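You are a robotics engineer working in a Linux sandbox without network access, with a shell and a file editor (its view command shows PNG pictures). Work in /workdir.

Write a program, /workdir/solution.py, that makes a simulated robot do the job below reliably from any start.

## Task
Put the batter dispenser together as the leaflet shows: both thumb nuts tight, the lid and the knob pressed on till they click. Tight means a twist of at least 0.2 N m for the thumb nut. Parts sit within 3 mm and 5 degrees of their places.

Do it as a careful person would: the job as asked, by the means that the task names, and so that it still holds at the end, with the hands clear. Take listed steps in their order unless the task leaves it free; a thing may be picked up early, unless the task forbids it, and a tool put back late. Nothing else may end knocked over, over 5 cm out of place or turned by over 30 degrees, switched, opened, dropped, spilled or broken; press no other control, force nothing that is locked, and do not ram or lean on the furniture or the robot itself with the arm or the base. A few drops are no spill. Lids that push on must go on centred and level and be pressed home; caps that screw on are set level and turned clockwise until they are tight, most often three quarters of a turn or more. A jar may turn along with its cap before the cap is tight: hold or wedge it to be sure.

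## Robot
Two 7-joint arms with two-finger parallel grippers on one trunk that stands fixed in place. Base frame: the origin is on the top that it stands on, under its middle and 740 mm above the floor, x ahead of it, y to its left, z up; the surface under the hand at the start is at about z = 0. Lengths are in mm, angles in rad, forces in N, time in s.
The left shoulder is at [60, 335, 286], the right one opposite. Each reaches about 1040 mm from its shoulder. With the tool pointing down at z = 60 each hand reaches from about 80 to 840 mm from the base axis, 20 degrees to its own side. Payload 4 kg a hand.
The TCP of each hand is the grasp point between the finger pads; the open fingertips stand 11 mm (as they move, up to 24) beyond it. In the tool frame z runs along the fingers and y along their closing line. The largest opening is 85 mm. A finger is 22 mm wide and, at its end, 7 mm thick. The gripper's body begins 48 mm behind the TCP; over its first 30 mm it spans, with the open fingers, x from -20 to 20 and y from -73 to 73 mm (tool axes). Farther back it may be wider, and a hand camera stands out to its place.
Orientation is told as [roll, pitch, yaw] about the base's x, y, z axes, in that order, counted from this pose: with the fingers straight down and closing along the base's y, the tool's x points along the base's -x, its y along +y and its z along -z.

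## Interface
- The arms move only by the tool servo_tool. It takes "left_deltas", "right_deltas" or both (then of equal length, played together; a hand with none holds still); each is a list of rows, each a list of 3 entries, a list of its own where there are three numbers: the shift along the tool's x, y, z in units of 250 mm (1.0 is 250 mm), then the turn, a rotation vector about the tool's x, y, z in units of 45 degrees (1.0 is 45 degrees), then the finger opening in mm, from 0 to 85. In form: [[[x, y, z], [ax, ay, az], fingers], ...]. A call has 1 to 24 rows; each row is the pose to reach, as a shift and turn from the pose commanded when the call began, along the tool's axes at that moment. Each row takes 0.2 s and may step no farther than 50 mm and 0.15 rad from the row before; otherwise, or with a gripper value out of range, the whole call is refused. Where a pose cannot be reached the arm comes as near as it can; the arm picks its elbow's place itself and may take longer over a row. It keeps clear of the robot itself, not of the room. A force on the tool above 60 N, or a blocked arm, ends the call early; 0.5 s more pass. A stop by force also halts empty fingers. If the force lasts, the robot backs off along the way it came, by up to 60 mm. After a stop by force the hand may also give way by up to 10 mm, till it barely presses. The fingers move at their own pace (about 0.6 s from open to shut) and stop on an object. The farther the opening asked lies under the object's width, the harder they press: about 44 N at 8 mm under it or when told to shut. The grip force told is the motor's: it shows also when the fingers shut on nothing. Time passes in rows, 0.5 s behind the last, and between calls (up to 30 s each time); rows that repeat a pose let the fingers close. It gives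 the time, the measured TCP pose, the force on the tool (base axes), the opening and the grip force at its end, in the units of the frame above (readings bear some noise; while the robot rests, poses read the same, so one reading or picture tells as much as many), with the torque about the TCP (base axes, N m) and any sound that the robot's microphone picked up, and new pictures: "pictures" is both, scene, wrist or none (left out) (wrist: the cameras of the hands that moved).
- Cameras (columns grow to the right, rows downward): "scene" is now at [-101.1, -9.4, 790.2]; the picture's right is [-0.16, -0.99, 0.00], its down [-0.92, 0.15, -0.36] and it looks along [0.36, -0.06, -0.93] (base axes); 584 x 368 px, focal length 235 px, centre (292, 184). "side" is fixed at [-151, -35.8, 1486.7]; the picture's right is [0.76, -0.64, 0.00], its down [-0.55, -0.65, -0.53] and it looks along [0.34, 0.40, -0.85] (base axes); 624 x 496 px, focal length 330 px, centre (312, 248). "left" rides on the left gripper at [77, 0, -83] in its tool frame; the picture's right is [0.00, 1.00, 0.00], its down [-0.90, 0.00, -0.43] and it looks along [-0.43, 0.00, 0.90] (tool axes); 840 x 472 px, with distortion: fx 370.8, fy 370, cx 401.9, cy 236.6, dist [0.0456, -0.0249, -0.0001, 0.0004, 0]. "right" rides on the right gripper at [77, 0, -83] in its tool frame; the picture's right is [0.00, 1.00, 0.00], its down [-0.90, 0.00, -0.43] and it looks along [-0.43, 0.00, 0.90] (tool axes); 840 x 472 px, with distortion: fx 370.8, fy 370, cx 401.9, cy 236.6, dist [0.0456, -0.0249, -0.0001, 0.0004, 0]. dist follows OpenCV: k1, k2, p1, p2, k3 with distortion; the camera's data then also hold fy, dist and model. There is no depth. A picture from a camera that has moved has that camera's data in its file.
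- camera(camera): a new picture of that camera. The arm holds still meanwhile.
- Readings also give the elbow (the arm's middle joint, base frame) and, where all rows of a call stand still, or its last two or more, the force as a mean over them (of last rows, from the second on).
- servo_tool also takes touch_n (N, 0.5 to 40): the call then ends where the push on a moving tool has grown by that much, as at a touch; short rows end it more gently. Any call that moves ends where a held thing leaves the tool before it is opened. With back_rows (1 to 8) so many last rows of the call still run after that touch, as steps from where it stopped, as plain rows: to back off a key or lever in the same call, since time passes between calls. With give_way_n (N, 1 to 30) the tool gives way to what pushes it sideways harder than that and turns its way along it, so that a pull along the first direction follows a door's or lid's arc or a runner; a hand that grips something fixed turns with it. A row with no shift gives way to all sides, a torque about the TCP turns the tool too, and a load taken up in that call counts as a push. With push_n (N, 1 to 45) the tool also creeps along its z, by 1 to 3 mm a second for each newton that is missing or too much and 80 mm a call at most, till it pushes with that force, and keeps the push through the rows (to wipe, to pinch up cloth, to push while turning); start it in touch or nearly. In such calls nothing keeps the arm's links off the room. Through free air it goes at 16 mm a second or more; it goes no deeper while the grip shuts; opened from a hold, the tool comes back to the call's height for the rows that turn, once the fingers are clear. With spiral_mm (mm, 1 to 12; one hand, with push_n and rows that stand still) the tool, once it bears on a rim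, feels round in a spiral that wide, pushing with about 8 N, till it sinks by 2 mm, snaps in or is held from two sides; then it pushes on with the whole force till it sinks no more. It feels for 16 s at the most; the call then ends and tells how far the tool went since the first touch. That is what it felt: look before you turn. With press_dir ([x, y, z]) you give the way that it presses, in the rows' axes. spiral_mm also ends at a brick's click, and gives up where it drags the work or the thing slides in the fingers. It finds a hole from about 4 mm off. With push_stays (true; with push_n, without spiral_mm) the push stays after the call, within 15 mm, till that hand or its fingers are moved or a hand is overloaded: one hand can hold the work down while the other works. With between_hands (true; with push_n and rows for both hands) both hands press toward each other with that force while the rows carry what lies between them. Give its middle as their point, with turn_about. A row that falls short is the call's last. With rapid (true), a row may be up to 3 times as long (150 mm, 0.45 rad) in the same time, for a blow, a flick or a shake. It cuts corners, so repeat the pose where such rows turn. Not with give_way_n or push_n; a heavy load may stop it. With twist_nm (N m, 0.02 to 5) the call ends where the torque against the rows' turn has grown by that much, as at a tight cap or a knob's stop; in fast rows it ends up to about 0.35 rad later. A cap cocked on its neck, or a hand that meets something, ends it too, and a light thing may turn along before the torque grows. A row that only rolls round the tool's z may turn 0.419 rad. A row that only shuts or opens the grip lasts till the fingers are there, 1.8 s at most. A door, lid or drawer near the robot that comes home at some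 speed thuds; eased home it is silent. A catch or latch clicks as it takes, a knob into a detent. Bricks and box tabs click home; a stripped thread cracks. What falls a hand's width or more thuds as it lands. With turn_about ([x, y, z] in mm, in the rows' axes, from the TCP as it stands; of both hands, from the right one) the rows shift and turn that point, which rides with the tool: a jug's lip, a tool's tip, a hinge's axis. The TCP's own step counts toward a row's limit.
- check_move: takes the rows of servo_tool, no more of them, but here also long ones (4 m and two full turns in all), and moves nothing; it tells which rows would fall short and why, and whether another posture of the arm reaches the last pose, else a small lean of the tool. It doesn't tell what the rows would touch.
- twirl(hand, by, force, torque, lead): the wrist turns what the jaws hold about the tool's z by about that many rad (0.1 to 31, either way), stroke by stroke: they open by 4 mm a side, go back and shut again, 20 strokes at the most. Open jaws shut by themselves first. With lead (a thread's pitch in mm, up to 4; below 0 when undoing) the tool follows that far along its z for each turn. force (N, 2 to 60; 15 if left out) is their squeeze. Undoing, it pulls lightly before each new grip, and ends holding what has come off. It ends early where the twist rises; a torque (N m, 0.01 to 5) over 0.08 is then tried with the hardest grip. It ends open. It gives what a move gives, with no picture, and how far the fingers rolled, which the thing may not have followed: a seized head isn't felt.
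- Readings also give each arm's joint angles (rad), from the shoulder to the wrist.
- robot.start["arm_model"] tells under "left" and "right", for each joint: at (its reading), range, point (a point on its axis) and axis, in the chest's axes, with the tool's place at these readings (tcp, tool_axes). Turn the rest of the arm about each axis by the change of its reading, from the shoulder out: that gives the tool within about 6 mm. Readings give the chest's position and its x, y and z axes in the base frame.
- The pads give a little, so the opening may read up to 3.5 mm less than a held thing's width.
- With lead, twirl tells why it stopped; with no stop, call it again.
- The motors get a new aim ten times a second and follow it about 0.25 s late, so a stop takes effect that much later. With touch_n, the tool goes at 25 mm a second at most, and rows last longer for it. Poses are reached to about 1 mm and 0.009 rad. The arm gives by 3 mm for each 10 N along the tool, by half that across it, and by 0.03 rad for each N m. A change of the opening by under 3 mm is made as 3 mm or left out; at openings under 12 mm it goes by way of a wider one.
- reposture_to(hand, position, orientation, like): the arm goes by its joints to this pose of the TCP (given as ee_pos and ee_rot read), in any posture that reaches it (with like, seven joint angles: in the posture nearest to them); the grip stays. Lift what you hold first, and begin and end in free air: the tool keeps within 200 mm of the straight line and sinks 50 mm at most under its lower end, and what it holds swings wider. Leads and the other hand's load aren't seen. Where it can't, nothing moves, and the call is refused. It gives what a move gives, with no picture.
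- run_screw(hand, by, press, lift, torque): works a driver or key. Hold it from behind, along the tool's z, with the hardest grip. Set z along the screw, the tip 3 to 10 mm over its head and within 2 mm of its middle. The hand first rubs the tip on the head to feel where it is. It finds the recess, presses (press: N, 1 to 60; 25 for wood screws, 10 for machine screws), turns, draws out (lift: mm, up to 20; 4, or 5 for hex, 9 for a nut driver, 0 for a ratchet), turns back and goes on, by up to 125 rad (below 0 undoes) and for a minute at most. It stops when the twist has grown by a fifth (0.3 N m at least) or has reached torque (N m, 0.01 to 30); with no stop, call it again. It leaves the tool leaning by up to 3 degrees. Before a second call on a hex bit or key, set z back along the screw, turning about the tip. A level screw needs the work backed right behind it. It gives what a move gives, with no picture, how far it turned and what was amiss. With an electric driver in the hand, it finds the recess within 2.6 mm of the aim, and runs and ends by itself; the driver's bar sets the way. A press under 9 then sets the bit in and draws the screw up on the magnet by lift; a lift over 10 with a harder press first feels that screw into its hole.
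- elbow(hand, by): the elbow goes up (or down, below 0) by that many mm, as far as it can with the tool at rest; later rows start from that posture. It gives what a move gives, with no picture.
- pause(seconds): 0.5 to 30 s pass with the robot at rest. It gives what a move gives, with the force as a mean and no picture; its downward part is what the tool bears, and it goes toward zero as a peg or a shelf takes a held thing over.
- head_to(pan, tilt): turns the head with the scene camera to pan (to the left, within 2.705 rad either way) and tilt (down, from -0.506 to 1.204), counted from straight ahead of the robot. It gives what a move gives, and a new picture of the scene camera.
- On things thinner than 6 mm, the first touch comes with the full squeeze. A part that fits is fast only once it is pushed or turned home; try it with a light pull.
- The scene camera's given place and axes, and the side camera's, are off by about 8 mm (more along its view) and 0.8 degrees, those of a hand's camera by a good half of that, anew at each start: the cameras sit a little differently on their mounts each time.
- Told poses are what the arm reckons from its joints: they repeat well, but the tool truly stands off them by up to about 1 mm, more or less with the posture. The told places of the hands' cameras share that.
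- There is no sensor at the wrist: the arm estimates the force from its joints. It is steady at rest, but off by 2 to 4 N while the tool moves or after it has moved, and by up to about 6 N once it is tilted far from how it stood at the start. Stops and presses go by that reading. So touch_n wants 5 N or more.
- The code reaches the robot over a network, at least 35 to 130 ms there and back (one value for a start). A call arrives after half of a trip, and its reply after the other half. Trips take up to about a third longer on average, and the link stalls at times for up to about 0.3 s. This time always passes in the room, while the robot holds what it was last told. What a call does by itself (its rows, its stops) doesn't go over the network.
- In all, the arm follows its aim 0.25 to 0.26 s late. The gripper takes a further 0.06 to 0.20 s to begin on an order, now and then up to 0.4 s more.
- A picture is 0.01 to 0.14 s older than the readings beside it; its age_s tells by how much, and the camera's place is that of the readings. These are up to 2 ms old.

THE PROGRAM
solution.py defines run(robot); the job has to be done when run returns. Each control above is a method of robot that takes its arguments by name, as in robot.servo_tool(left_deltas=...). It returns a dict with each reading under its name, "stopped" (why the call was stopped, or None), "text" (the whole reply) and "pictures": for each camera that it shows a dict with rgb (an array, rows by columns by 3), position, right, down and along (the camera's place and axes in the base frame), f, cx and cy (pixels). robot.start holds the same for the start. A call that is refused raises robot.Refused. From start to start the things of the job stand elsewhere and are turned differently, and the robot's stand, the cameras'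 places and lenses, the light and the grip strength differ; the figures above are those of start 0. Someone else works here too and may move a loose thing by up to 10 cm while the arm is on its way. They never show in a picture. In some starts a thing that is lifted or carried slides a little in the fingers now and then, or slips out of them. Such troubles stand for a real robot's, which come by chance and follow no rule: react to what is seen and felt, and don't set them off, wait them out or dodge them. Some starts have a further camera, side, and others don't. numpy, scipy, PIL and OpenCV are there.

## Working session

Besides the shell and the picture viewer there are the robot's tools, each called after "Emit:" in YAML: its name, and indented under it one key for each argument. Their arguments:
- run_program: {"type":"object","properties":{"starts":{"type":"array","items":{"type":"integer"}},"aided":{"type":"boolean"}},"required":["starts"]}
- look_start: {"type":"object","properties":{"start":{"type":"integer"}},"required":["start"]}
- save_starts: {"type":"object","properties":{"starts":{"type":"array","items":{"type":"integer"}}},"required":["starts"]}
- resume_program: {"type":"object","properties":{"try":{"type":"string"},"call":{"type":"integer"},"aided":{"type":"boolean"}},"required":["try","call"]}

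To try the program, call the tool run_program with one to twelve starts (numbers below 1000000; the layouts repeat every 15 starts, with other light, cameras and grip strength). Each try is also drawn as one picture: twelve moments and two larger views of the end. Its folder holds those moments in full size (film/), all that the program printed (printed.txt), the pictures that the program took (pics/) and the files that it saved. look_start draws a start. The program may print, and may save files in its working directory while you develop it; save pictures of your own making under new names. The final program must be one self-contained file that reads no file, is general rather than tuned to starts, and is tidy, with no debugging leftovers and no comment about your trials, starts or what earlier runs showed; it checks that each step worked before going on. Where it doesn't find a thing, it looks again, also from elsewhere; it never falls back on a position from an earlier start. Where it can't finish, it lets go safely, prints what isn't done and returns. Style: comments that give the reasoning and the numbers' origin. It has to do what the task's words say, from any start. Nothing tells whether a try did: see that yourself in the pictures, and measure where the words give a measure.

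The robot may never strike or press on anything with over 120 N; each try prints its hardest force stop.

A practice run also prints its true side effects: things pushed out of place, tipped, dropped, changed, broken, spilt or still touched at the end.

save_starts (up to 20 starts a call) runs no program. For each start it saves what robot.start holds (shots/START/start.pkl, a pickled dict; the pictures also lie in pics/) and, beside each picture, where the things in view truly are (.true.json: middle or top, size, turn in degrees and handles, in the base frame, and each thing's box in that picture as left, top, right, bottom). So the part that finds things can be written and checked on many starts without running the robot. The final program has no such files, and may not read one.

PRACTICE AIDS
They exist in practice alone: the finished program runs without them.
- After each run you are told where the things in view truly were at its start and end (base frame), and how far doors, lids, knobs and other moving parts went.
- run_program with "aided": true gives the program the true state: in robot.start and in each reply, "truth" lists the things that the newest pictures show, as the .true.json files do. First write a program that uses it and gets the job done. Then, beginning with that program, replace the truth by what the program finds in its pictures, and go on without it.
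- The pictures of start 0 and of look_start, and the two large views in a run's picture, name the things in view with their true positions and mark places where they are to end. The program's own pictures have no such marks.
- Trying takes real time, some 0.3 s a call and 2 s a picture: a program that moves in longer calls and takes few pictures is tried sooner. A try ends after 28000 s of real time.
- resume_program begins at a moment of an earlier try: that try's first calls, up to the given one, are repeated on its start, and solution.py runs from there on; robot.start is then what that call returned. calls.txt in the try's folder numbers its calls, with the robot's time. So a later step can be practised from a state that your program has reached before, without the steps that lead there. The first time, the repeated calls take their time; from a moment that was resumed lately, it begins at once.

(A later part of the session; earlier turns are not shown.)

View /workdir/pics/m.png

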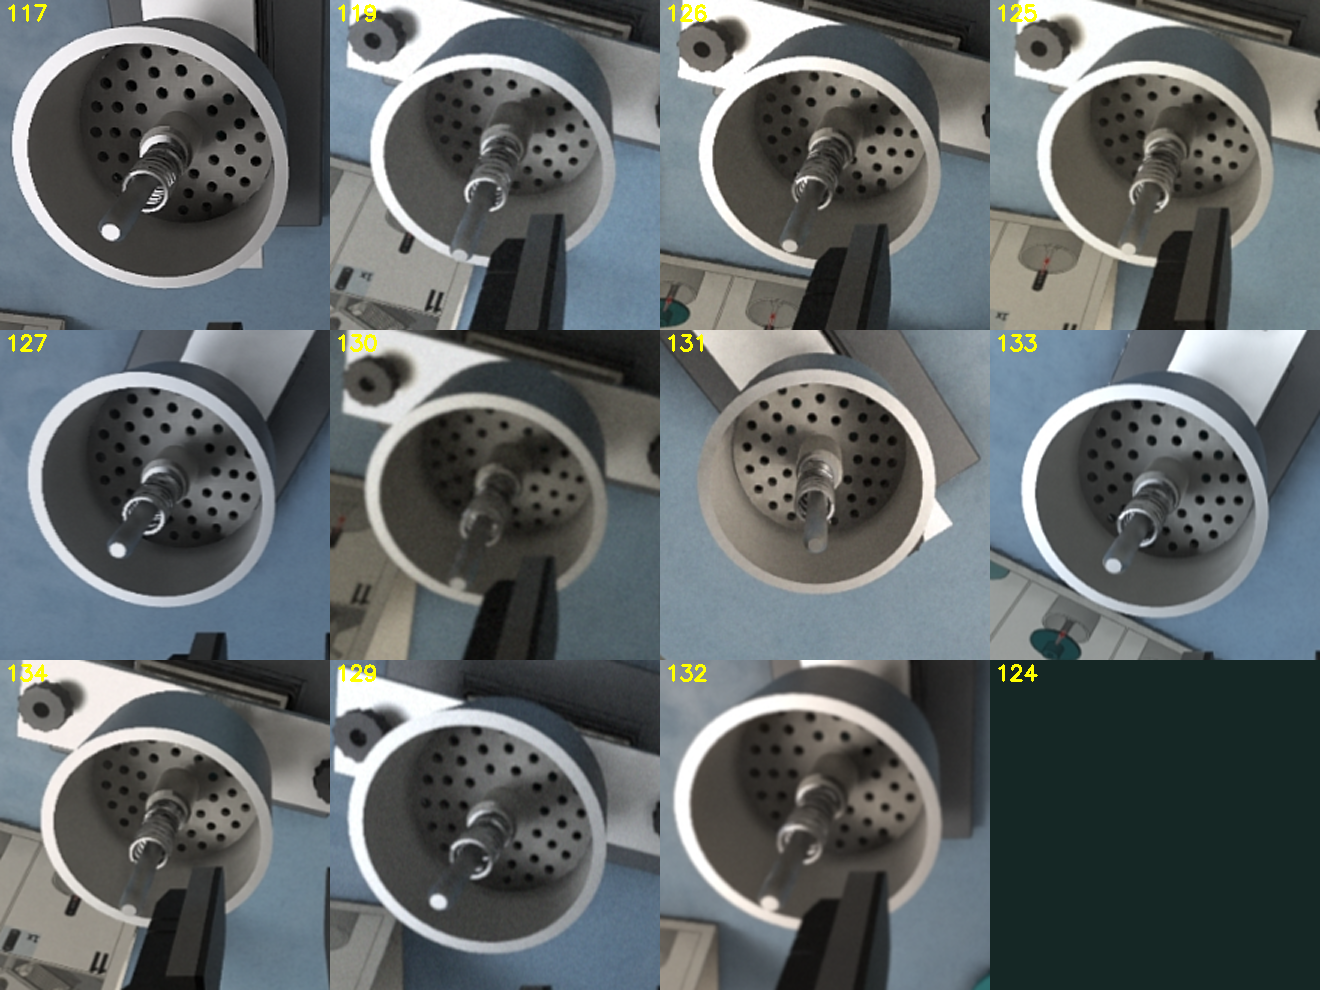

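```bash
cd /workdir; sh dev/build.sh dev/rec.py dev/main.py; wc -l solution.py; cat src/30_view.py src/35_fit.py
```

```text
2240 solution.py


# ---------------------------------------------------------------- pictures

# The hand camera's place and its right, down and along axes in the tool's frame, as told.
CAMERA = Pose((77, 0, -83), np.array([[0, 1, 0], [-0.9031, 0, -0.4294], [-0.4294, 0, 0.9031]]).T)


def ramp(value, low, high):
    """0 at low, 1 at high, in either order."""
    return np.clip((value - low) / (high - low), 0, 1)


def colour_layers(rgb):
    """For each colour class, how well each pixel fits it (0 to 1).

    Colours count against the table's, which is the bluest large area in a picture. That takes
    out the camera's cast and exposure, and a shadow on the table still reads as table.
    """
    red, green, blue = np.moveaxis(np.log(cv2.GaussianBlur(rgb, (0, 0), 0.9) + 6), -1, 0)
    cool, sky, light = green - red, blue - green, (red + green + blue) / 3
    blueness = (cool + sky)[(cool - sky < 0.25) & (light > 4.0)]
    mode = np.percentile(blueness, 97)
    for _ in range(5):
        mode = np.median(blueness[np.abs(blueness - mode) < 0.07])
    table = (np.abs(cool + sky - mode) < 0.05) & (cool - sky < 0.25) & (light > 4.0)
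    cool, sky, light = (layer - np.median(layer[table]) for layer in (cool, sky, light))
    plain = ramp(cool, -0.45, -0.33) * ramp(cool, 0.25, 0.15) * ramp(sky, -0.4, -0.28)
    table = ramp(cool + sky, -0.17, -0.08) * ramp(cool, 0.25, 0.15) * ramp(light, -1.1, -0.8)
    return {
        "table": table,
        "teal": ramp(cool - sky, 0.15, 0.3) * ramp(cool, 0.05, 0.2),
        "red": ramp(cool - sky, -0.25, -0.5) * ramp(cool, -0.4, -0.6),
        "wood": ramp(sky, -0.25, -0.4) * ramp(cool - sky, -0.4, -0.25),
        "black": plain * (1 - table) * ramp(light, -0.15, -0.45),
        "white": plain * (1 - table) * ramp(light, -0.45, -0.1),
        "grey": plain * (1 - table),
    }


def in_sight(eye, points, things):
    """Which points these things don't hide from the eye."""
    shown, rays, steps = np.ones(len(points), bool), unit(eye - points), np.linspace(1, 8, 60)
    for thing in things:
        miss = np.linalg.norm(np.cross(thing.middle - points, rays), axis=1)
        test = np.flatnonzero(shown & (miss < thing.shape.radius))
        if len(test):
            # Walk along each line of sight; longer steps need a wider berth, or thin walls
            # would be stepped over.
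            walk = points[test, None] + rays[test, None] * np.cumsum(steps)[:, None]
            inside = thing.distance(walk) < np.maximum(steps / 2 - 1.5, -0.05)
            shown[test[inside.any(1)]] = False
    return shown


class View:
    """A picture, freed of lens distortion, with the pose of its camera."""

    def __init__(self, picture, arm=None):
        axes = np.array([picture["right"], picture["down"], picture["along"]]).T
        self.told = Pose(picture["position"], Rotation.from_matrix(axes).as_matrix())
        self.lens = np.array([[picture["f"], 0, picture["cx"]],
                              [0, picture.get("fy", picture["f"]), picture["cy"]], [0, 0, 1]])
        self.size = picture["rgb"].shape[1::-1]
        source = cv2.initUndistortRectifyMap(
            self.lens, np.array(picture.get("dist", np.zeros(5)), float), None, self.lens,
            self.size, cv2.CV_32FC1)
        rgb = cv2.remap(picture["rgb"], *source, cv2.INTER_CUBIC,
                        borderMode=cv2.BORDER_REPLICATE).astype(np.float32)
        self.layers = {name: np.uint8(255 * layer) for name, layer in colour_layers(rgb).items()}
        self.twins = {}
        # The root evens out the grain between dark and bright areas.
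        self.tone = cv2.GaussianBlur(np.sqrt(rgb + 8), (0, 0), 0.7)
        self.grain = np.median(np.linalg.norm(np.diff(self.tone, axis=1), axis=2))
        free = cv2.remap(np.ones(self.size[::-1], np.uint8), *source, cv2.INTER_NEAREST)
        self.arm, self.mount = arm, arm.mount if arm else np.zeros(6)
        if arm:
            # The told place of a hand camera is steadiest when taken from the TCP's reading.
            self.tool = Pose(arm.tool.p, self.told.R @ CAMERA.R.T)
            self.told = self.tool * CAMERA
            self.blank_shape(free, finger_shape(round(arm.gap)), self.tool)
        # Till the mount is known, the fingers may show 20 pixels from where they are expected.
        margin = 4 if self.mount.any() or not arm else 20
        self.free = cv2.erode(free, None, iterations=margin).astype(np.float32)
        self.free[:4] = self.free[-4:] = self.free[:, :4] = self.free[:, -4:] = 0
        self.unhidden = self.free.copy()
        self.blank_shape(self.unhidden, TRUNK, Pose())
        self.riders = [copy(arm.load)] if arm and arm.load else []
        for rider in self.riders:
            self.blank_shape(self.unhidden, rider.shape, rider.pose)

    def blank(self, mask, corners):
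        """Clear the mask where the hull of these corners stands in the picture."""
        # Lines between the corners stand in for those that lie behind the camera.
        points = np.vstack([np.linspace(corners, np.roll(corners, by, 0), 12).reshape(-1, 3)
                            for by in (1, len(corners) // 2)])
        pixels = self.project(points[self.camera.inner(points)[:, 2] > 10])
        if len(pixels) > 2:
            cv2.fillConvexPoly(mask, cv2.convexHull(pixels.astype(np.int32)), 0)

    def blank_shape(self, mask, shape, pose):
        for solid in shape.solids:
            self.blank(mask, (pose * solid.place).outer(solid.corners()))

    def layer(self, colour):
        return self.layers[colour] / np.float32(255)

    def coarser(self, factor):
        """The view with pixels that many times as wide, in two tones: blueness and brightness."""
        def shrunk(image):
            return cv2.GaussianBlur(image, (0, 0), 0.6 * factor)[::factor, ::factor].copy()

        if factor not in self.twins:
            twin = self.twins[factor] = copy(self)
            twin.twins, twin.lens = {}, self.lens / [[factor], [factor], [1]]
            tone = np.dstack([20 * np.log(self.tone[..., 2] / self.tone[..., 0]), self.tone.mean(2)])
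            twin.tone = shrunk(tone)
            twin.layers = {"table": shrunk(self.layers["table"])}
            twin.free = self.free[::factor, ::factor].copy()
            twin.grain = np.median(np.linalg.norm(np.diff(twin.tone, axis=1), axis=2))
        return self.twins[factor]

    @property
    def camera(self):
        return self.told * Pose(self.mount[:3], turn(self.mount[3:]))

    def project(self, points):
        seen = self.camera.inner(points) @ self.lens.T
        return seen[..., :2] / np.maximum(seen[..., 2:], 1.0)

    def sample(self, image, pixels):
        """The image's values at the pixels, zero outside it."""
        if not pixels.size:
            return np.zeros(pixels.shape[:-1] + image.shape[2:])
        rows = pixels.reshape(len(pixels), -1, 2).astype(np.float32)
        values = cv2.remap(image, rows, None, cv2.INTER_LINEAR).astype(np.float32)
        return values.reshape(pixels.shape[:-1] + image.shape[2:])

    def shows(self, points, things):
        """Which points the picture takes in, unhidden by these things."""
        shown = self.sample(self.free, self.project(points)) > 0.5
        shown[shown] = in_sight(self.camera.p, points[shown], things)
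        return shown


# ---------------------------------------------------------------- fitting shapes to pictures

class Edges:
    """The edge points of a thing that one view shows, and where the picture has them."""

    def __init__(self, view, thing, others):
        eye = thing.pose.inner(view.camera.p)
        distance = np.linalg.norm(eye - thing.shape.middle)
        if thing.name == "spring":
            # Its coils merge into an outline where a pixel spans 1.3 mm, half their pitch.
            view = view.coarser(max(1, round(1.3 * view.lens[0, 0] / distance)))
        self.pixel = distance / view.lens[0, 0]
        points, ways = thing.shape.edges(eye, max(4 * self.pixel, thing.shape.radius / 40))
        shown = in_sight(view.camera.p, thing.pose.outer(points), [thing])
        whole = shown.sum()
        others = others + [rider for rider in view.riders if rider.name != thing.name]
        shown[shown] = view.shows(thing.pose.outer(points[shown]), others)
        self.view, self.thing, self.points, self.ways = view, thing, points[shown], ways[shown]
        self.share = shown.sum() / max(whole, 1) if shown.sum() >= 8 else 0.0

    def lay_out(self):
        """Project the points, and note by how many pixels each moves across its edge per mm
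        and per rad of the thing, and of the camera on its mount."""
        view, pose, camera = self.view, self.thing.pose, self.view.camera
        points = pose.outer(self.points)
        self.pixels = view.project(points)
        self.along = unit(view.project(points + 0.1 * self.ways @ pose.R.T) - self.pixels)
        self.normal = self.along[:, ::-1] * (-1, 1)
        shift = np.stack([((view.project(points + 0.1 * axis) - self.pixels) * self.normal).sum(1)
                          for axis in np.eye(3)], 1) / 0.1
        self.by_thing = np.c_[shift, np.cross(points - self.thing.middle, shift)]
        self.by_mount = -np.c_[shift @ camera.R, np.cross(points - camera.p, shift) @ camera.R]

    def slopes(self, reach):
        """The picture's slope across each edge, in half pixels from -reach to reach."""
        offsets = np.arange(-2 * reach - 1, 2 * reach + 2) / 2
        line = self.pixels[:, None] + self.normal[:, None] * offsets[:, None]
        free = self.view.sample(self.view.free, line[:, 1:-1])

        def across(image):
            tone = sum(self.view.sample(image, line + k * self.along[:, None])
                       for k in (-1.5, 0, 1.5)) / 3
            return np.linalg.norm(np.atleast_3d(tone[:, 2:] - tone[:, :-2]), axis=2) * free

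        slopes = across(self.view.tone)
        if self.thing.name in ("rod", "spring") and self.thing.pose.tilt > LYING:
            # Thin steel that lies down shows a glint and a shadow beside its outline. So where
            # the table's colour ends, that alone counts.
            outline = across(self.view.layers["table"]) / 40
            slopes = np.where(outline.max(1, keepdims=True) > 0.7, outline, slopes)
        return slopes

    def peaks(self, reach):
        """For each point, how far off its edge lies (pixels), and how much that counts."""
        self.lay_out()
        slopes = self.slopes(reach + 1)
        left, here, right = slopes[:, :-2], slopes[:, 1:-1], slopes[:, 2:]
        offsets = np.arange(-2 * reach - 1, 2 * reach + 2) / 2
        merit = here * (here >= right) * (here > left) * np.exp(-0.5 * (offsets / reach) ** 2)
        best = np.arange(len(merit)), merit.argmax(1)
        left, here, right = left[best], here[best], right[best]
        miss = offsets[best[1]] + 0.25 * (left - right) / np.minimum(left - 2 * here + right, -1e-6)
        miss = np.where(merit[best] > 0, miss, reach)
        sharp = ramp(here - 1.5 * self.view.grain, 0, 0.5) * (merit[best] > 0)
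        return miss, sharp / (1 + (1.5 * miss / reach) ** 2) ** 2

    def support(self):
        """The share of the points that lie on an edge of the picture."""
        return float(self.peaks(2)[1].mean())


# Steps spread evenly over six dimensions, for the rough search of a fit.
TRIALS = np.vstack([np.zeros(6), np.random.default_rng(0).uniform(-1, 1, (1200, 6))])

# The errors of neighbouring edge points go together, so a whole view counts only as much as
# 25 points that are each good to half a pixel.
VIEW_WEIGHT = 25 / 0.5 ** 2


def fit(thing, views, others, spread, frame=None):
    """Move the thing onto its edges in the views; return the support that it finds (0 to 1).

    spread tells how far it may be off: three shifts (mm) along the axes of frame and three turns
    (rad) about them. Without a frame these are the base's axes through the thing's middle.
    """
    frame = frame or Pose(thing.middle)
    lever = np.cross(frame.R.T, thing.middle - frame.p).T
    basis = np.block([[frame.R, lever], [np.zeros((3, 3)), frame.R]]) * spread
    if thing.name not in OBLONG:
        # A round part's roll about its own axis doesn't show, so tilting it must not roll it.
        axis = thing.pose.R[:, 2]
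        basis[3:, 3:5] -= np.outer(axis, axis @ basis[3:, 3:5])
    moved = np.zeros(6)

    def sightings():
        return [e for e in (Edges(view, thing, others) for view in views) if e.share > 0.1]

    edges = sightings()
    for scale in (1.0, 0.5, 0.2) if edges else ():
        merit = 0
        for e in edges:
            e.lay_out()
            moves = (scale * TRIALS) @ (e.by_thing @ basis).T
            reach = int(min(np.abs(moves).max(), 60)) + 2
            sharp = np.sqrt(ramp(e.slopes(reach) - e.view.grain, 0, 2)).astype(np.float32)
            sharp = cv2.GaussianBlur(sharp, (0, 1), 0.5 + reach / 6)
            columns = np.rint(2 * (moves + reach)).astype(int).clip(0, 4 * reach)
            merit = merit + e.share * sharp[np.arange(len(sharp)), columns].mean(1)
        step = scale * TRIALS[np.argmax(merit * (1 - 0.02 * scale * (TRIALS ** 2).sum(1)))]
        thing.nudge(basis @ step)
        moved += step
    edges = sightings()
    for reach in (3, 2, 2, 2) if edges else ():
        normal, pull = np.eye(6), -moved
        for e in edges:
            miss, weight = e.peaks(reach)
            rows, weight = e.by_thing @ basis, weight * VIEW_WEIGHT * e.share / len(weight)
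            normal, pull = normal + rows.T * weight @ rows, pull + rows.T @ (weight * miss)
        step = np.linalg.solve(normal, pull)
        thing.nudge(basis @ step)
        moved += step
    if not edges:
        return 0.0
    return float(np.average([e.support() for e in edges], weights=[e.share for e in edges]))


TRUST = {"spring": 0.8}  # its coarse outline finds some support at any corner


def fit_either(thing, views, others, likely, possible, frame=None):
    """Fit within the likely spread, or within the possible one where that gives a clearly other
    pose with clearly more support: more freedom always finds a little more."""
    twin = copy(thing)
    support = fit(thing, views, others, likely, frame)
    rival = fit(twin, views, others, possible, frame)
    corners = thing.shape.corners
    change = np.linalg.norm(twin.pose.outer(corners) - thing.pose.outer(corners), axis=1).max()
    if rival * TRUST.get(thing.name, 1) > support + 0.08 and (change > 2 or support < 0.4):
        thing.pose, support = twin.pose, rival
    return support


def likeness(thing, view, earlier):
    """How alike the fine detail is in two views, where the later one has the thing (up to 1)."""
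    pixels, details = view.project(thing.pose.outer(thing.shape.skin(1))), []
    for each in (view, earlier):
        fine, coarse = (cv2.GaussianBlur(each.tone.mean(2), (0, 0), blur) for blur in (1, 4))
        details.append(each.sample(fine - coarse, pixels))
    return np.corrcoef(details)[0, 1]


def scan(thing, views, others):
    """Shift the thing over the table, by up to half its radius, to where the pictures change most
    across its edges and least along them. Returns how well they do there (0 to 1)."""
    steps = np.linspace(-0.5, 0.5, 21) * thing.shape.radius
    shifts, merit = grid_of(steps, steps, [0]), np.zeros(len(steps) ** 2)
    for e in (Edges(view, thing, others) for view in views):
        if e.share > 0.1:
            e.lay_out()
            view, some = e.view, slice(None, None, len(e.points) // 120 + 1)
            pixels = view.project(shifts[:, None] + thing.pose.outer(e.points[some]))
            half = max(1.5, thing.shape.radius / 35 / e.pixel)
            across, along = (np.linalg.norm(view.sample(view.tone, pixels + half * way[some])
                                            - view.sample(view.tone, pixels - half * way[some]), axis=2)
                             for way in (e.normal, e.along))
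            sharp = np.sqrt(ramp(across - 2 * along, 0, 2)) * view.sample(view.free, pixels)
            merit += e.share * sharp.mean(1) / len(views)
    thing.pose = thing.pose.shifted(shifts[merit.argmax()])
    return merit.max()


def calibrate(arms, things, views, others, reaches):
    """Adjust the cameras' mounts and the things' places on the table until all views agree."""
    size = 6 * len(arms) + 3 * len(things)
    # The mounts are told to within about 5 mm and half a degree.
    prior = np.r_[np.tile([5.0] * 3 + [0.01] * 3, len(arms)), np.tile([10, 10, 0.1], len(things))]
    for count, reach in enumerate(reaches):
        if count % 3 == 0:
            edges = [Edges(view, thing, [t for t in others if t is not thing])
                     for view in views if view.arm in arms for thing in things]
        normal, pull = np.diag(prior ** -2.0), np.zeros(size)
        pull[:6 * len(arms)] = -np.concatenate([arm.mount for arm in arms])
        pull /= prior ** 2
        for e in (e for e in edges if e.share > 0.4):
            miss, weight = e.peaks(reach)
            rows, weight = np.zeros((len(miss), size)), weight * VIEW_WEIGHT * e.share / len(miss)
            first = 6 * arms.index(e.view.arm)
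            rows[:, first:first + 6] = e.by_mount
            first = 6 * len(arms) + 3 * things.index(e.thing)
            rows[:, first:first + 3] = e.by_thing[:, [0, 1, 5]]
            normal, pull = normal + rows.T * weight @ rows, pull + rows.T @ (weight * miss)
        step = np.linalg.solve(normal, pull)
        for arm, change in zip(arms, step[:6 * len(arms)].reshape(-1, 6)):
            arm.mount += change
        for thing, (x, y, yaw) in zip(things, step[6 * len(arms):].reshape(-1, 3)):
            thing.nudge(np.array([x, y, 0, 0, 0, yaw]))
```

Emit:
run_program:
  starts: [130,118]
  aided: true

```text
start 130: the program ran to its end; ended at 1183 s after 495 calls; force stops 0; side effects: none; picture: runs/051_start130/film.png
truly, at the start (base frame, mm): dispenser stand middle [375.0, -231.0, 48.0], turned 88.0 degrees; drip tray middle [536.0, -187.0, 9.0], turned 138.0 degrees; drip grid middle [476.0, -31.0, 14.0], turned -80.0 degrees; bridge plate middle [332.0, 56.0, 18.0], turned 81.0 degrees; nozzle middle [491.0, -374.0, 30.0], turned 72.0 degrees; seal ring middle [547.0, 150.0, 4.0], turned -142.0 degrees; hopper middle [315.0, -461.0, 50.0], turned 108.0 degrees; strainer middle [457.0, -540.0, 14.0], turned 80.0 degrees; valve rod middle [577.0, -388.0, 72.0], turned 95.0 degrees; spring middle [468.0, -680.0, 16.0], turned -86.0 degrees; thumb nut middle [616.0, -29.0, 9.0], turned -106.0 degrees; thumb nut middle [446.0, 92.0, 9.0], turned -157.0 degrees; hopper lid middle [246.0, -594.0, 17.0], turned 15.0 degrees; lift knob middle [389.0, -81.0, 14.0], turned 85.0 degrees; drying block middle [581.0, -433.0, 15.0], turned 95.0 degrees; wooden rest middle [332.0, 56.0, 7.0], turned 81.0 degrees
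truly, at the end (base frame, mm): dispenser stand middle [375.0, -231.0, 48.0], turned 88.0 degrees; drip tray middle [375.0, -231.0, 25.0], turned -92.0 degrees; drip grid middle [375.0, -231.0, 34.0], turned -92.0 degrees; bridge plate middle [375.0, -230.0, 82.0], turned 88.0 degrees; nozzle middle [376.0, -231.0, 90.0], turned 56.0 degrees; seal ring middle [376.0, -231.0, 100.0], turned -154.0 degrees; hopper middle [375.0, -232.0, 154.0], turned 153.0 degrees; strainer middle [375.0, -231.0, 168.0], turned 122.0 degrees; thumb nut middle [372.0, -313.0, 95.0], turned -162.0 degrees; thumb nut middle [379.0, -149.0, 95.0], turned 171.0 degrees; hopper lid middle [375.0, -232.0, 213.0], turned 37.0 degrees; lift knob middle [375.0, -232.0, 252.0], turned 25.0 degrees
nozzle: the nozzle isn't where it was; trying again
ALL DONE
real 663 cpu 90 MB 357

start 118: the program ran to its end; ended at 1482 s after 630 calls; force stops 0; side effects: none; picture: runs/051_start118/film.png
truly, at the start (base frame, mm): dispenser stand middle [408.0, 198.0, 48.0], turned 130.0 degrees; drip tray middle [567.0, 260.0, 9.0], turned 46.0 degrees; drip grid middle [709.0, 383.0, 14.0], turned -141.0 degrees; bridge plate middle [521.0, 396.0, 18.0], turned 56.0 degrees; nozzle middle [401.0, 31.0, 30.0], turned 155.0 degrees; seal ring middle [675.0, 264.0, 4.0], turned 148.0 degrees; hopper middle [168.0, 213.0, 50.0], turned 48.0 degrees; strainer middle [193.0, -133.0, 14.0], turned 120.0 degrees; valve rod middle [365.0, -50.0, 72.0], turned 18.0 degrees; spring middle [295.0, 81.0, 16.0], turned 11.0 degrees; thumb nut middle [614.0, 188.0, 9.0], turned 93.0 degrees; thumb nut middle [623.0, 66.0, 9.0], turned 87.0 degrees; hopper lid middle [137.0, 28.0,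 17.0], turned 54.0 degrees; lift knob middle [840.0, 372.0, 14.0], turned -14.0 degrees; leaflet middle [317.0, 467.0, 133.0], turned 38.0 degrees; wooden rest middle [521.0, 396.0, 7.0], turned 56.0 degrees
truly, at the end (base frame, mm): dispenser stand middle [408.0, 197.0, 48.0], turned 130.0 degrees; drip tray middle [407.0, 197.0, 25.0], turned -50.0 degrees; drip grid middle [408.0, 198.0, 34.0], turned 130.0 degrees; bridge plate middle [409.0, 197.0, 82.0], turned -50.0 degrees; nozzle middle [410.0, 198.0, 90.0], turned -164.0 degrees; seal ring middle [410.0, 198.0, 100.0], turned 173.0 degrees; hopper middle [410.0, 198.0, 154.0], turned 28.0 degrees; strainer middle [410.0, 198.0, 168.0], turned -177.0 degrees; valve rod middle [410.0, 198.0, 178.0], turned 55.0 degrees; spring middle [411.0, 197.0, 203.0], turned 35.0 degrees; thumb nut middle [461.0, 135.0, 95.0], turned 72.0 degrees; thumb nut middle [355.0, 260.0, 95.0], turned 109.0 degrees; hopper lid middle [410.0, 198.0, 213.0], turned 76.0 degrees; lift knob middle [410.0, 198.0, 252.0], turned -34.0 degrees; leaflet middle [317.0, 467.0, 133.0], turned 38.0 degrees
ALL DONE
real 808 cpu 123 MB 857
```

```bash
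cd /workdir; grep -E "== step|NOTE|raised|took|efus" runs/051_start118/diag.txt | cut -c1-200 | head -70; echo; awk '$2=="reposture_to"{print $4}' runs/051_start118/trace.txt | sort | uniq -c; echo; grep -E "nozzle|raised" runs/051_start130/diag.txt | cut -c1-200 | head -20; sed -n 140,215p runs/050_start130/calls.txt | tr '\n' ';'
```

```text
== step 0 tray call 110 t 242 real 146
   [145] took tray left lean 0 gap 58.0
   [158] NOTE stopped in row 5 (left hand): the force on the tool changed by as much as was asked | z 44.2 F [-0.4, 1.6, -0.3] M [-0.09, -0.1, -0.1] gap 58.0
== step 1 grid call 162 t 353 real 197
   [174] took grid left lean 0 gap 18.8
   [187] NOTE stopped in row 5 (left hand): the force on the tool changed by as much as was asked | z 60.1 F [-0.9, 0.7, -0.5] M [0.06, -0.04, 0.03] gap 18.4
== step 2 bridge call 191 t 401 real 223
   [203] took bridge left lean 0 gap 54.0
== step 3 nut call 220 t 446 real 247
   [234] took nut left lean 0 gap 24.4
   [248] NOTE stopped in row 4 (left hand): the force on the tool changed by as much as was asked | z 123.5 F [-3.1, 0.1, -3.9] M [0.19, -0.35, -0.05] gap 24.4
   [249] NOTE fingers rolled: 16.406 | z 119.8 F [1.3, 0.8, -2.3] M [-0.01, 0.13, 0.05] gap 37.2
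   [249] NOTE strokes: 6 | z 119.8 F [1.3, 0.8, -2.3] M [-0.01, 0.13, 0.05] gap 37.2
   [250] NOTE fingers rolled: 15.708 | z 116.5 F [-1.7, 0.9, -1.9] M [-0.02, -0.2, 0.02] gap 36.0
   [250] NOTE strokes: 6 | z 116.5 F [-1.7, 0.9, -1.9] M [-0.02, -0.2, 0.02] gap 36.0
   [251] NOTE fingers rolled: 5.812 | z 115.7 F [0.6, 0.0, -3.0] M [-0.01, 0.1, 0.0] gap 36.0
   [251] NOTE strokes: 4 | z 115.7 F [0.6, 0.0, -3.0] M [-0.01, 0.1, 0.0] gap 36.0
   [251] NOTE stopped: the twist at the wrist rose to the torque asked for | z 115.7 F [0.6, 0.0, -3.0] M [-0.01, 0.1, 0.0] gap 36.0
== step 4 nut call 255 t 667 real 350
   [329] took nut right lean 0 gap 25.2
   [343] NOTE stopped in row 4 (right hand): the force on the tool changed by as much as was asked | z 123.7 F [-0.6, -0.6, -1.6] M [0.21, 0.11, 0.07] gap 25.2
   [344] NOTE fingers rolled: 15.708 | z 121.2 F [2.7, 1.7, -1.0] M [-0.1, 0.36, 0.03] gap 38.0
   [344] NOTE strokes: 6 | z 121.2 F [2.7, 1.7, -1.0] M [-0.1, 0.36, 0.03] gap 38.0
   [345] NOTE fingers rolled: 15.708 | z 119.4 F [2.0, -1.7, -0.8] M [0.32, 0.31, 0.12] gap 36.0
   [345] NOTE strokes: 6 | z 119.4 F [2.0, -1.7, -0.8] M [0.32, 0.31, 0.12] gap 36.0
   [346] NOTE fingers rolled: 6.51 | z 118.2 F [1.0, 0.9, -1.6] M [0.11, 0.2, 0.05] gap 36.0
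   [346] NOTE strokes: 5 | z 118.2 F [1.0, 0.9, -1.6] M [0.11, 0.2, 0.05] gap 36.0
   [346] NOTE stopped: the twist at the wrist rose to the torque asked for | z 118.2 F [1.0, 0.9, -1.6] M [0.11, 0.2, 0.05] gap 36.0
== step 5 nozzle call 350 t 1058 real 559
   [361] took nozzle right lean 0 gap 27.6
== step 6 ring call 380 t 1103 real 586
   [392] took ring right lean 32 gap 6.0
== step 7 hopper call 428 t 1166 real 618
   [437] took hopper right lean 0 gap 5.2
   [451] NOTE stopped in row 6 (right hand): the force on the tool changed by as much as was asked | z 209.4 F [1.7, 0.6, -3.4] M [-0.06, 0.07, 0.2] gap 5.2
== step 8 strainer call 455 t 1205 real 644
   [473] took strainer left lean 0 gap 17.6
== step 9 rod call 494 t 1271 real 683
   [503] took rod left lean 0 gap 6.8
   [521] NOTE stopped in row 3 (left hand): the force on the tool changed by as much as was asked | z 242.6 F [-0.6, 1.0, -0.7] M [-0.04, 0.02, -0.03] gap 6.8
== step 10 spring call 525 t 1320 real 713
   [537] took spring left lean 0 gap 14.8
== step 11 lid call 556 t 1367 real 739
   [569] took lid left lean 20 gap 30.0
   [585] NOTE stopped in row 18 (left hand): the force on the tool changed by as much as was asked | z 238.3 F [-0.9, -0.3, -0.8] M [0.03, 0.02, -0.03] gap 30.0
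   [586] NOTE heard: snap | z 237.2 F [-1.9, 0.1, -1.3] M [-0.01, 0.06, 0.01] gap 29.6
   [586] NOTE stopped in row 9 (left hand): the force on the tool changed by as much as was asked | z 237.2 F [-1.9, 0.1, -1.3] M [-0.01, 0.06, 0.01] gap 29.6
== step 12 knob call 590 t 1421 real 774
   [602] took knob left lean 20 gap 27.2
   [621] NOTE stopped in row 4 (left hand): the force on the tool changed by as much as was asked | z 277.4 F [-0.4, -1.0, -1.3] M [0.02, -0.02, -0.01] gap 27.2
   [622] NOTE heard: snap | z 276.0 F [-3.5, -1.6, -0.3] M [0.25, -0.06, 0.13] gap 27.2
   [622] NOTE stopped in row 10 (left hand): the force on the tool changed by as much as was asked | z 276.0 F [-3.5, -1.6, -0.3] M [0.25, -0.06, 0.13] gap 27.2

      1 13.6
      1 17.6
      1 21.5
      1 22.3
      1 4.9
      4 check_seated
     37 hunt
     31 set_in
     53 take
     56 take_stock
     24 tune_camera

   [42] find nozzle 0.45 [ 489. -374.   30.] t0 | 0.37 [ 487. -380.   30.] t0 | 
== step 5 nozzle call 213 t 738 real 371
   [218] confirm nozzle x2 sup 0.37/0.38 moved [ 0.1 -0.4 -0.1] [0. 0. 0.] at [ 490.8 -374.4   -0.1]  err [-0.2 -0.4 -0.1]
   [218] take raised Trouble: the nozzle isn't where it was
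== step 5 nozzle call 220 t 747 real 376
   [226] identify nozzle x2 sup 0.45/0.46 moved [-0.   0.  -0.1] [0. 0. 0.] at [ 490.5 -374.3   -0.5]  err [-0.5 -0.3 -0.5]
   [226] identify nozzle x2 sup 0.25/0.24 moved [0.1 0.  0.4] [0. 0. 0.] at [ 490.3 -374.3   61. ] tilt 180.0 err [-0.7 -0.3  1. ]
   [226] identify nozzle x2 sup 0.17/0.19 moved [ 0.1 -0.1  0.3] [0.  0.  0.1] at [ 510.2 -394.4   37.3] tilt 115.3 err [-0.7 -1.9 -5.5]
   [226] identify nozzle x2 sup 0.17/0.20 moved [ 0.1 -0.   0.2] [-0.   0.   0.2] at [ 510.2 -394.5   37.3] tilt 115.3 err [-0.6 -2.  -5.5]
   [226] identify nozzle x2 sup 0.17/0.19 moved [ 0.  -0.   0.1] [-0.  -0.   0.4] at [ 458.8 -376.4    5. ] tilt 55.9 err [-7.4 -1.7 -8.1]
   [226] identify nozzle x2 sup 0.18/0.17 moved [0.2 0.1 0. ] [-0.   0.   0.5] at [ 462.3 -385.3    5.1] tilt 55.9 err [-5.8 -1.7 -8.1]
   [226] identify nozzle x2 sup 0.17/0.17 moved [-0.2  0.  -0.1] [-0.  -0.   0.2] at [ 459.4 -370.3    4.8] tilt 55.9 err [-7.3 -1.6 -8.3]
   [226] identify nozzle x2 sup 0.16/0.16 moved [ 0.  -0.1  0.2] [-0.   0.   0.1] at [ 510.5 -356.7   37.1] tilt 115.3 err [-1.8  0.5 -5.8]
   [226] identify nozzle x2 sup 0.18/0.19 moved [ 0.2 -0.   0.2] [ 0.   0.  -0.6] at [ 486.8 -343.5    5.5] tilt 55.9 err [-3.   5.7 -7.6]
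   [226] identify nozzle x2 sup 0.16/0.18 moved [-0.6 -0.1  0. ] [ 0.  -0.   0.4] at [ 504.  -349.4    4.9] tilt 55.9 err [-0.7  3.8 -8.3]
   [226] identify nozzle x2 sup 0.19/0.19 moved [ 0.1 -0.1  0. ] [-0.  0. -0.] at [ 464.3 -404.1   23.7] tilt 90.0 err [-6.6 -7.9 -6.3]
   [226] identify nozzle x2 sup 0.17/0.19 moved [0.  0.  0.1] [-0.   0.   0.1] at [ 503.  -398.4   36.9] tilt 115.3 err [-2.3 -1.3 -5.9]
   [226] identify nozzle x2 sup 0.19/0.18 moved [-0.1  0.  -0.2] [0.  0.  0.2] at [ 461.5 -363.6    4.4] tilt 55.9 err [-7.5 -1.1 -8.8]
   [226] identify nozzle x2 sup 0.18/0.18 moved [-0.  -0.1  0.1] [-0.   0.  -0.4] at [ 462.5 -385.4    5.2] tilt 55.9 err [-5.7 -1.7 -8. ]
   [226] identify nozzle x2 sup 0.16/0.17 moved [ 0.1 -0.  -0.1] [ 0.  -0.  -0.5] at [ 473.2 -348.5    4.8] tilt 55.9 err [-4.2  4.7 -8.4]
140 274.4 s reposture_to;141 275.3 s servo_tool;142 277.5 s servo_tool;143 278.6 s servo_tool;144 280.0 s servo_tool;145 280.9 s servo_tool;146 281.9 s servo_tool;147 282.7 s servo_tool;148 283.4 s servo_tool;149 284.2 s servo_tool;150 285.7 s servo_tool;151 287.8 s servo_tool;152 288.7 s servo_tool;153 290.5 s servo_tool;154 291.8 s servo_tool;155 293.5 s servo_tool;156 295.1 s servo_tool;157 296.4 s reposture_to;158 300.6 s reposture_to;159 302.0 s reposture_to;160 303.0 s servo_tool;161 304.7 s servo_tool;162 306.2 s servo_tool;163 308.5 s servo_tool;164 309.3 s servo_tool;165 310.1 s servo_tool;166 310.8 s servo_tool;167 311.9 s servo_tool;168 313.5 s servo_tool;169 315.5 s reposture_to;170 318.0 s reposture_to;171 319.5 s reposture_to;172 320.4 s servo_tool;173 322.2 s servo_tool;174 323.3 s servo_tool;175 325.1 s servo_tool;176 326.0 s servo_tool;177 327.0 s servo_tool;178 327.7 s servo_tool;179 328.5 s servo_tool;180 329.2 s servo_tool;181 330.5 s servo_tool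;182 394.4 s twirl;183 468.0 s twirl;184 507.2 s twirl;185 508.7 s servo_tool;186 513.5 s servo_tool;187 515.0 s servo_tool;188 516.7 s servo_tool;189 518.4 s servo_tool;190 519.8 s reposture_to;191 522.9 s reposture_to;192 524.3 s reposture_to;193 525.3 s servo_tool;194 526.8 s servo_tool;195 528.2 s servo_tool;196 529.1 s servo_tool;197 529.9 s servo_tool;198 530.6 s servo_tool;199 532.6 s servo_tool;200 533.3 s servo_tool;201 534.1 s servo_tool;202 535.2 s servo_tool;203 536.8 s servo_tool;204 539.5 s reposture_to;205 541.9 s reposture_to;206 543.2 s reposture_to;207 544.1 s servo_tool;208 545.9 s servo_tool;209 547.0 s servo_tool;210 548.7 s servo_tool;211 549.7 s servo_tool;212 550.6 s servo_tool;213 551.3 s servo_tool;214 552.1 s servo_tool;215 552.8 s servo_tool;
```

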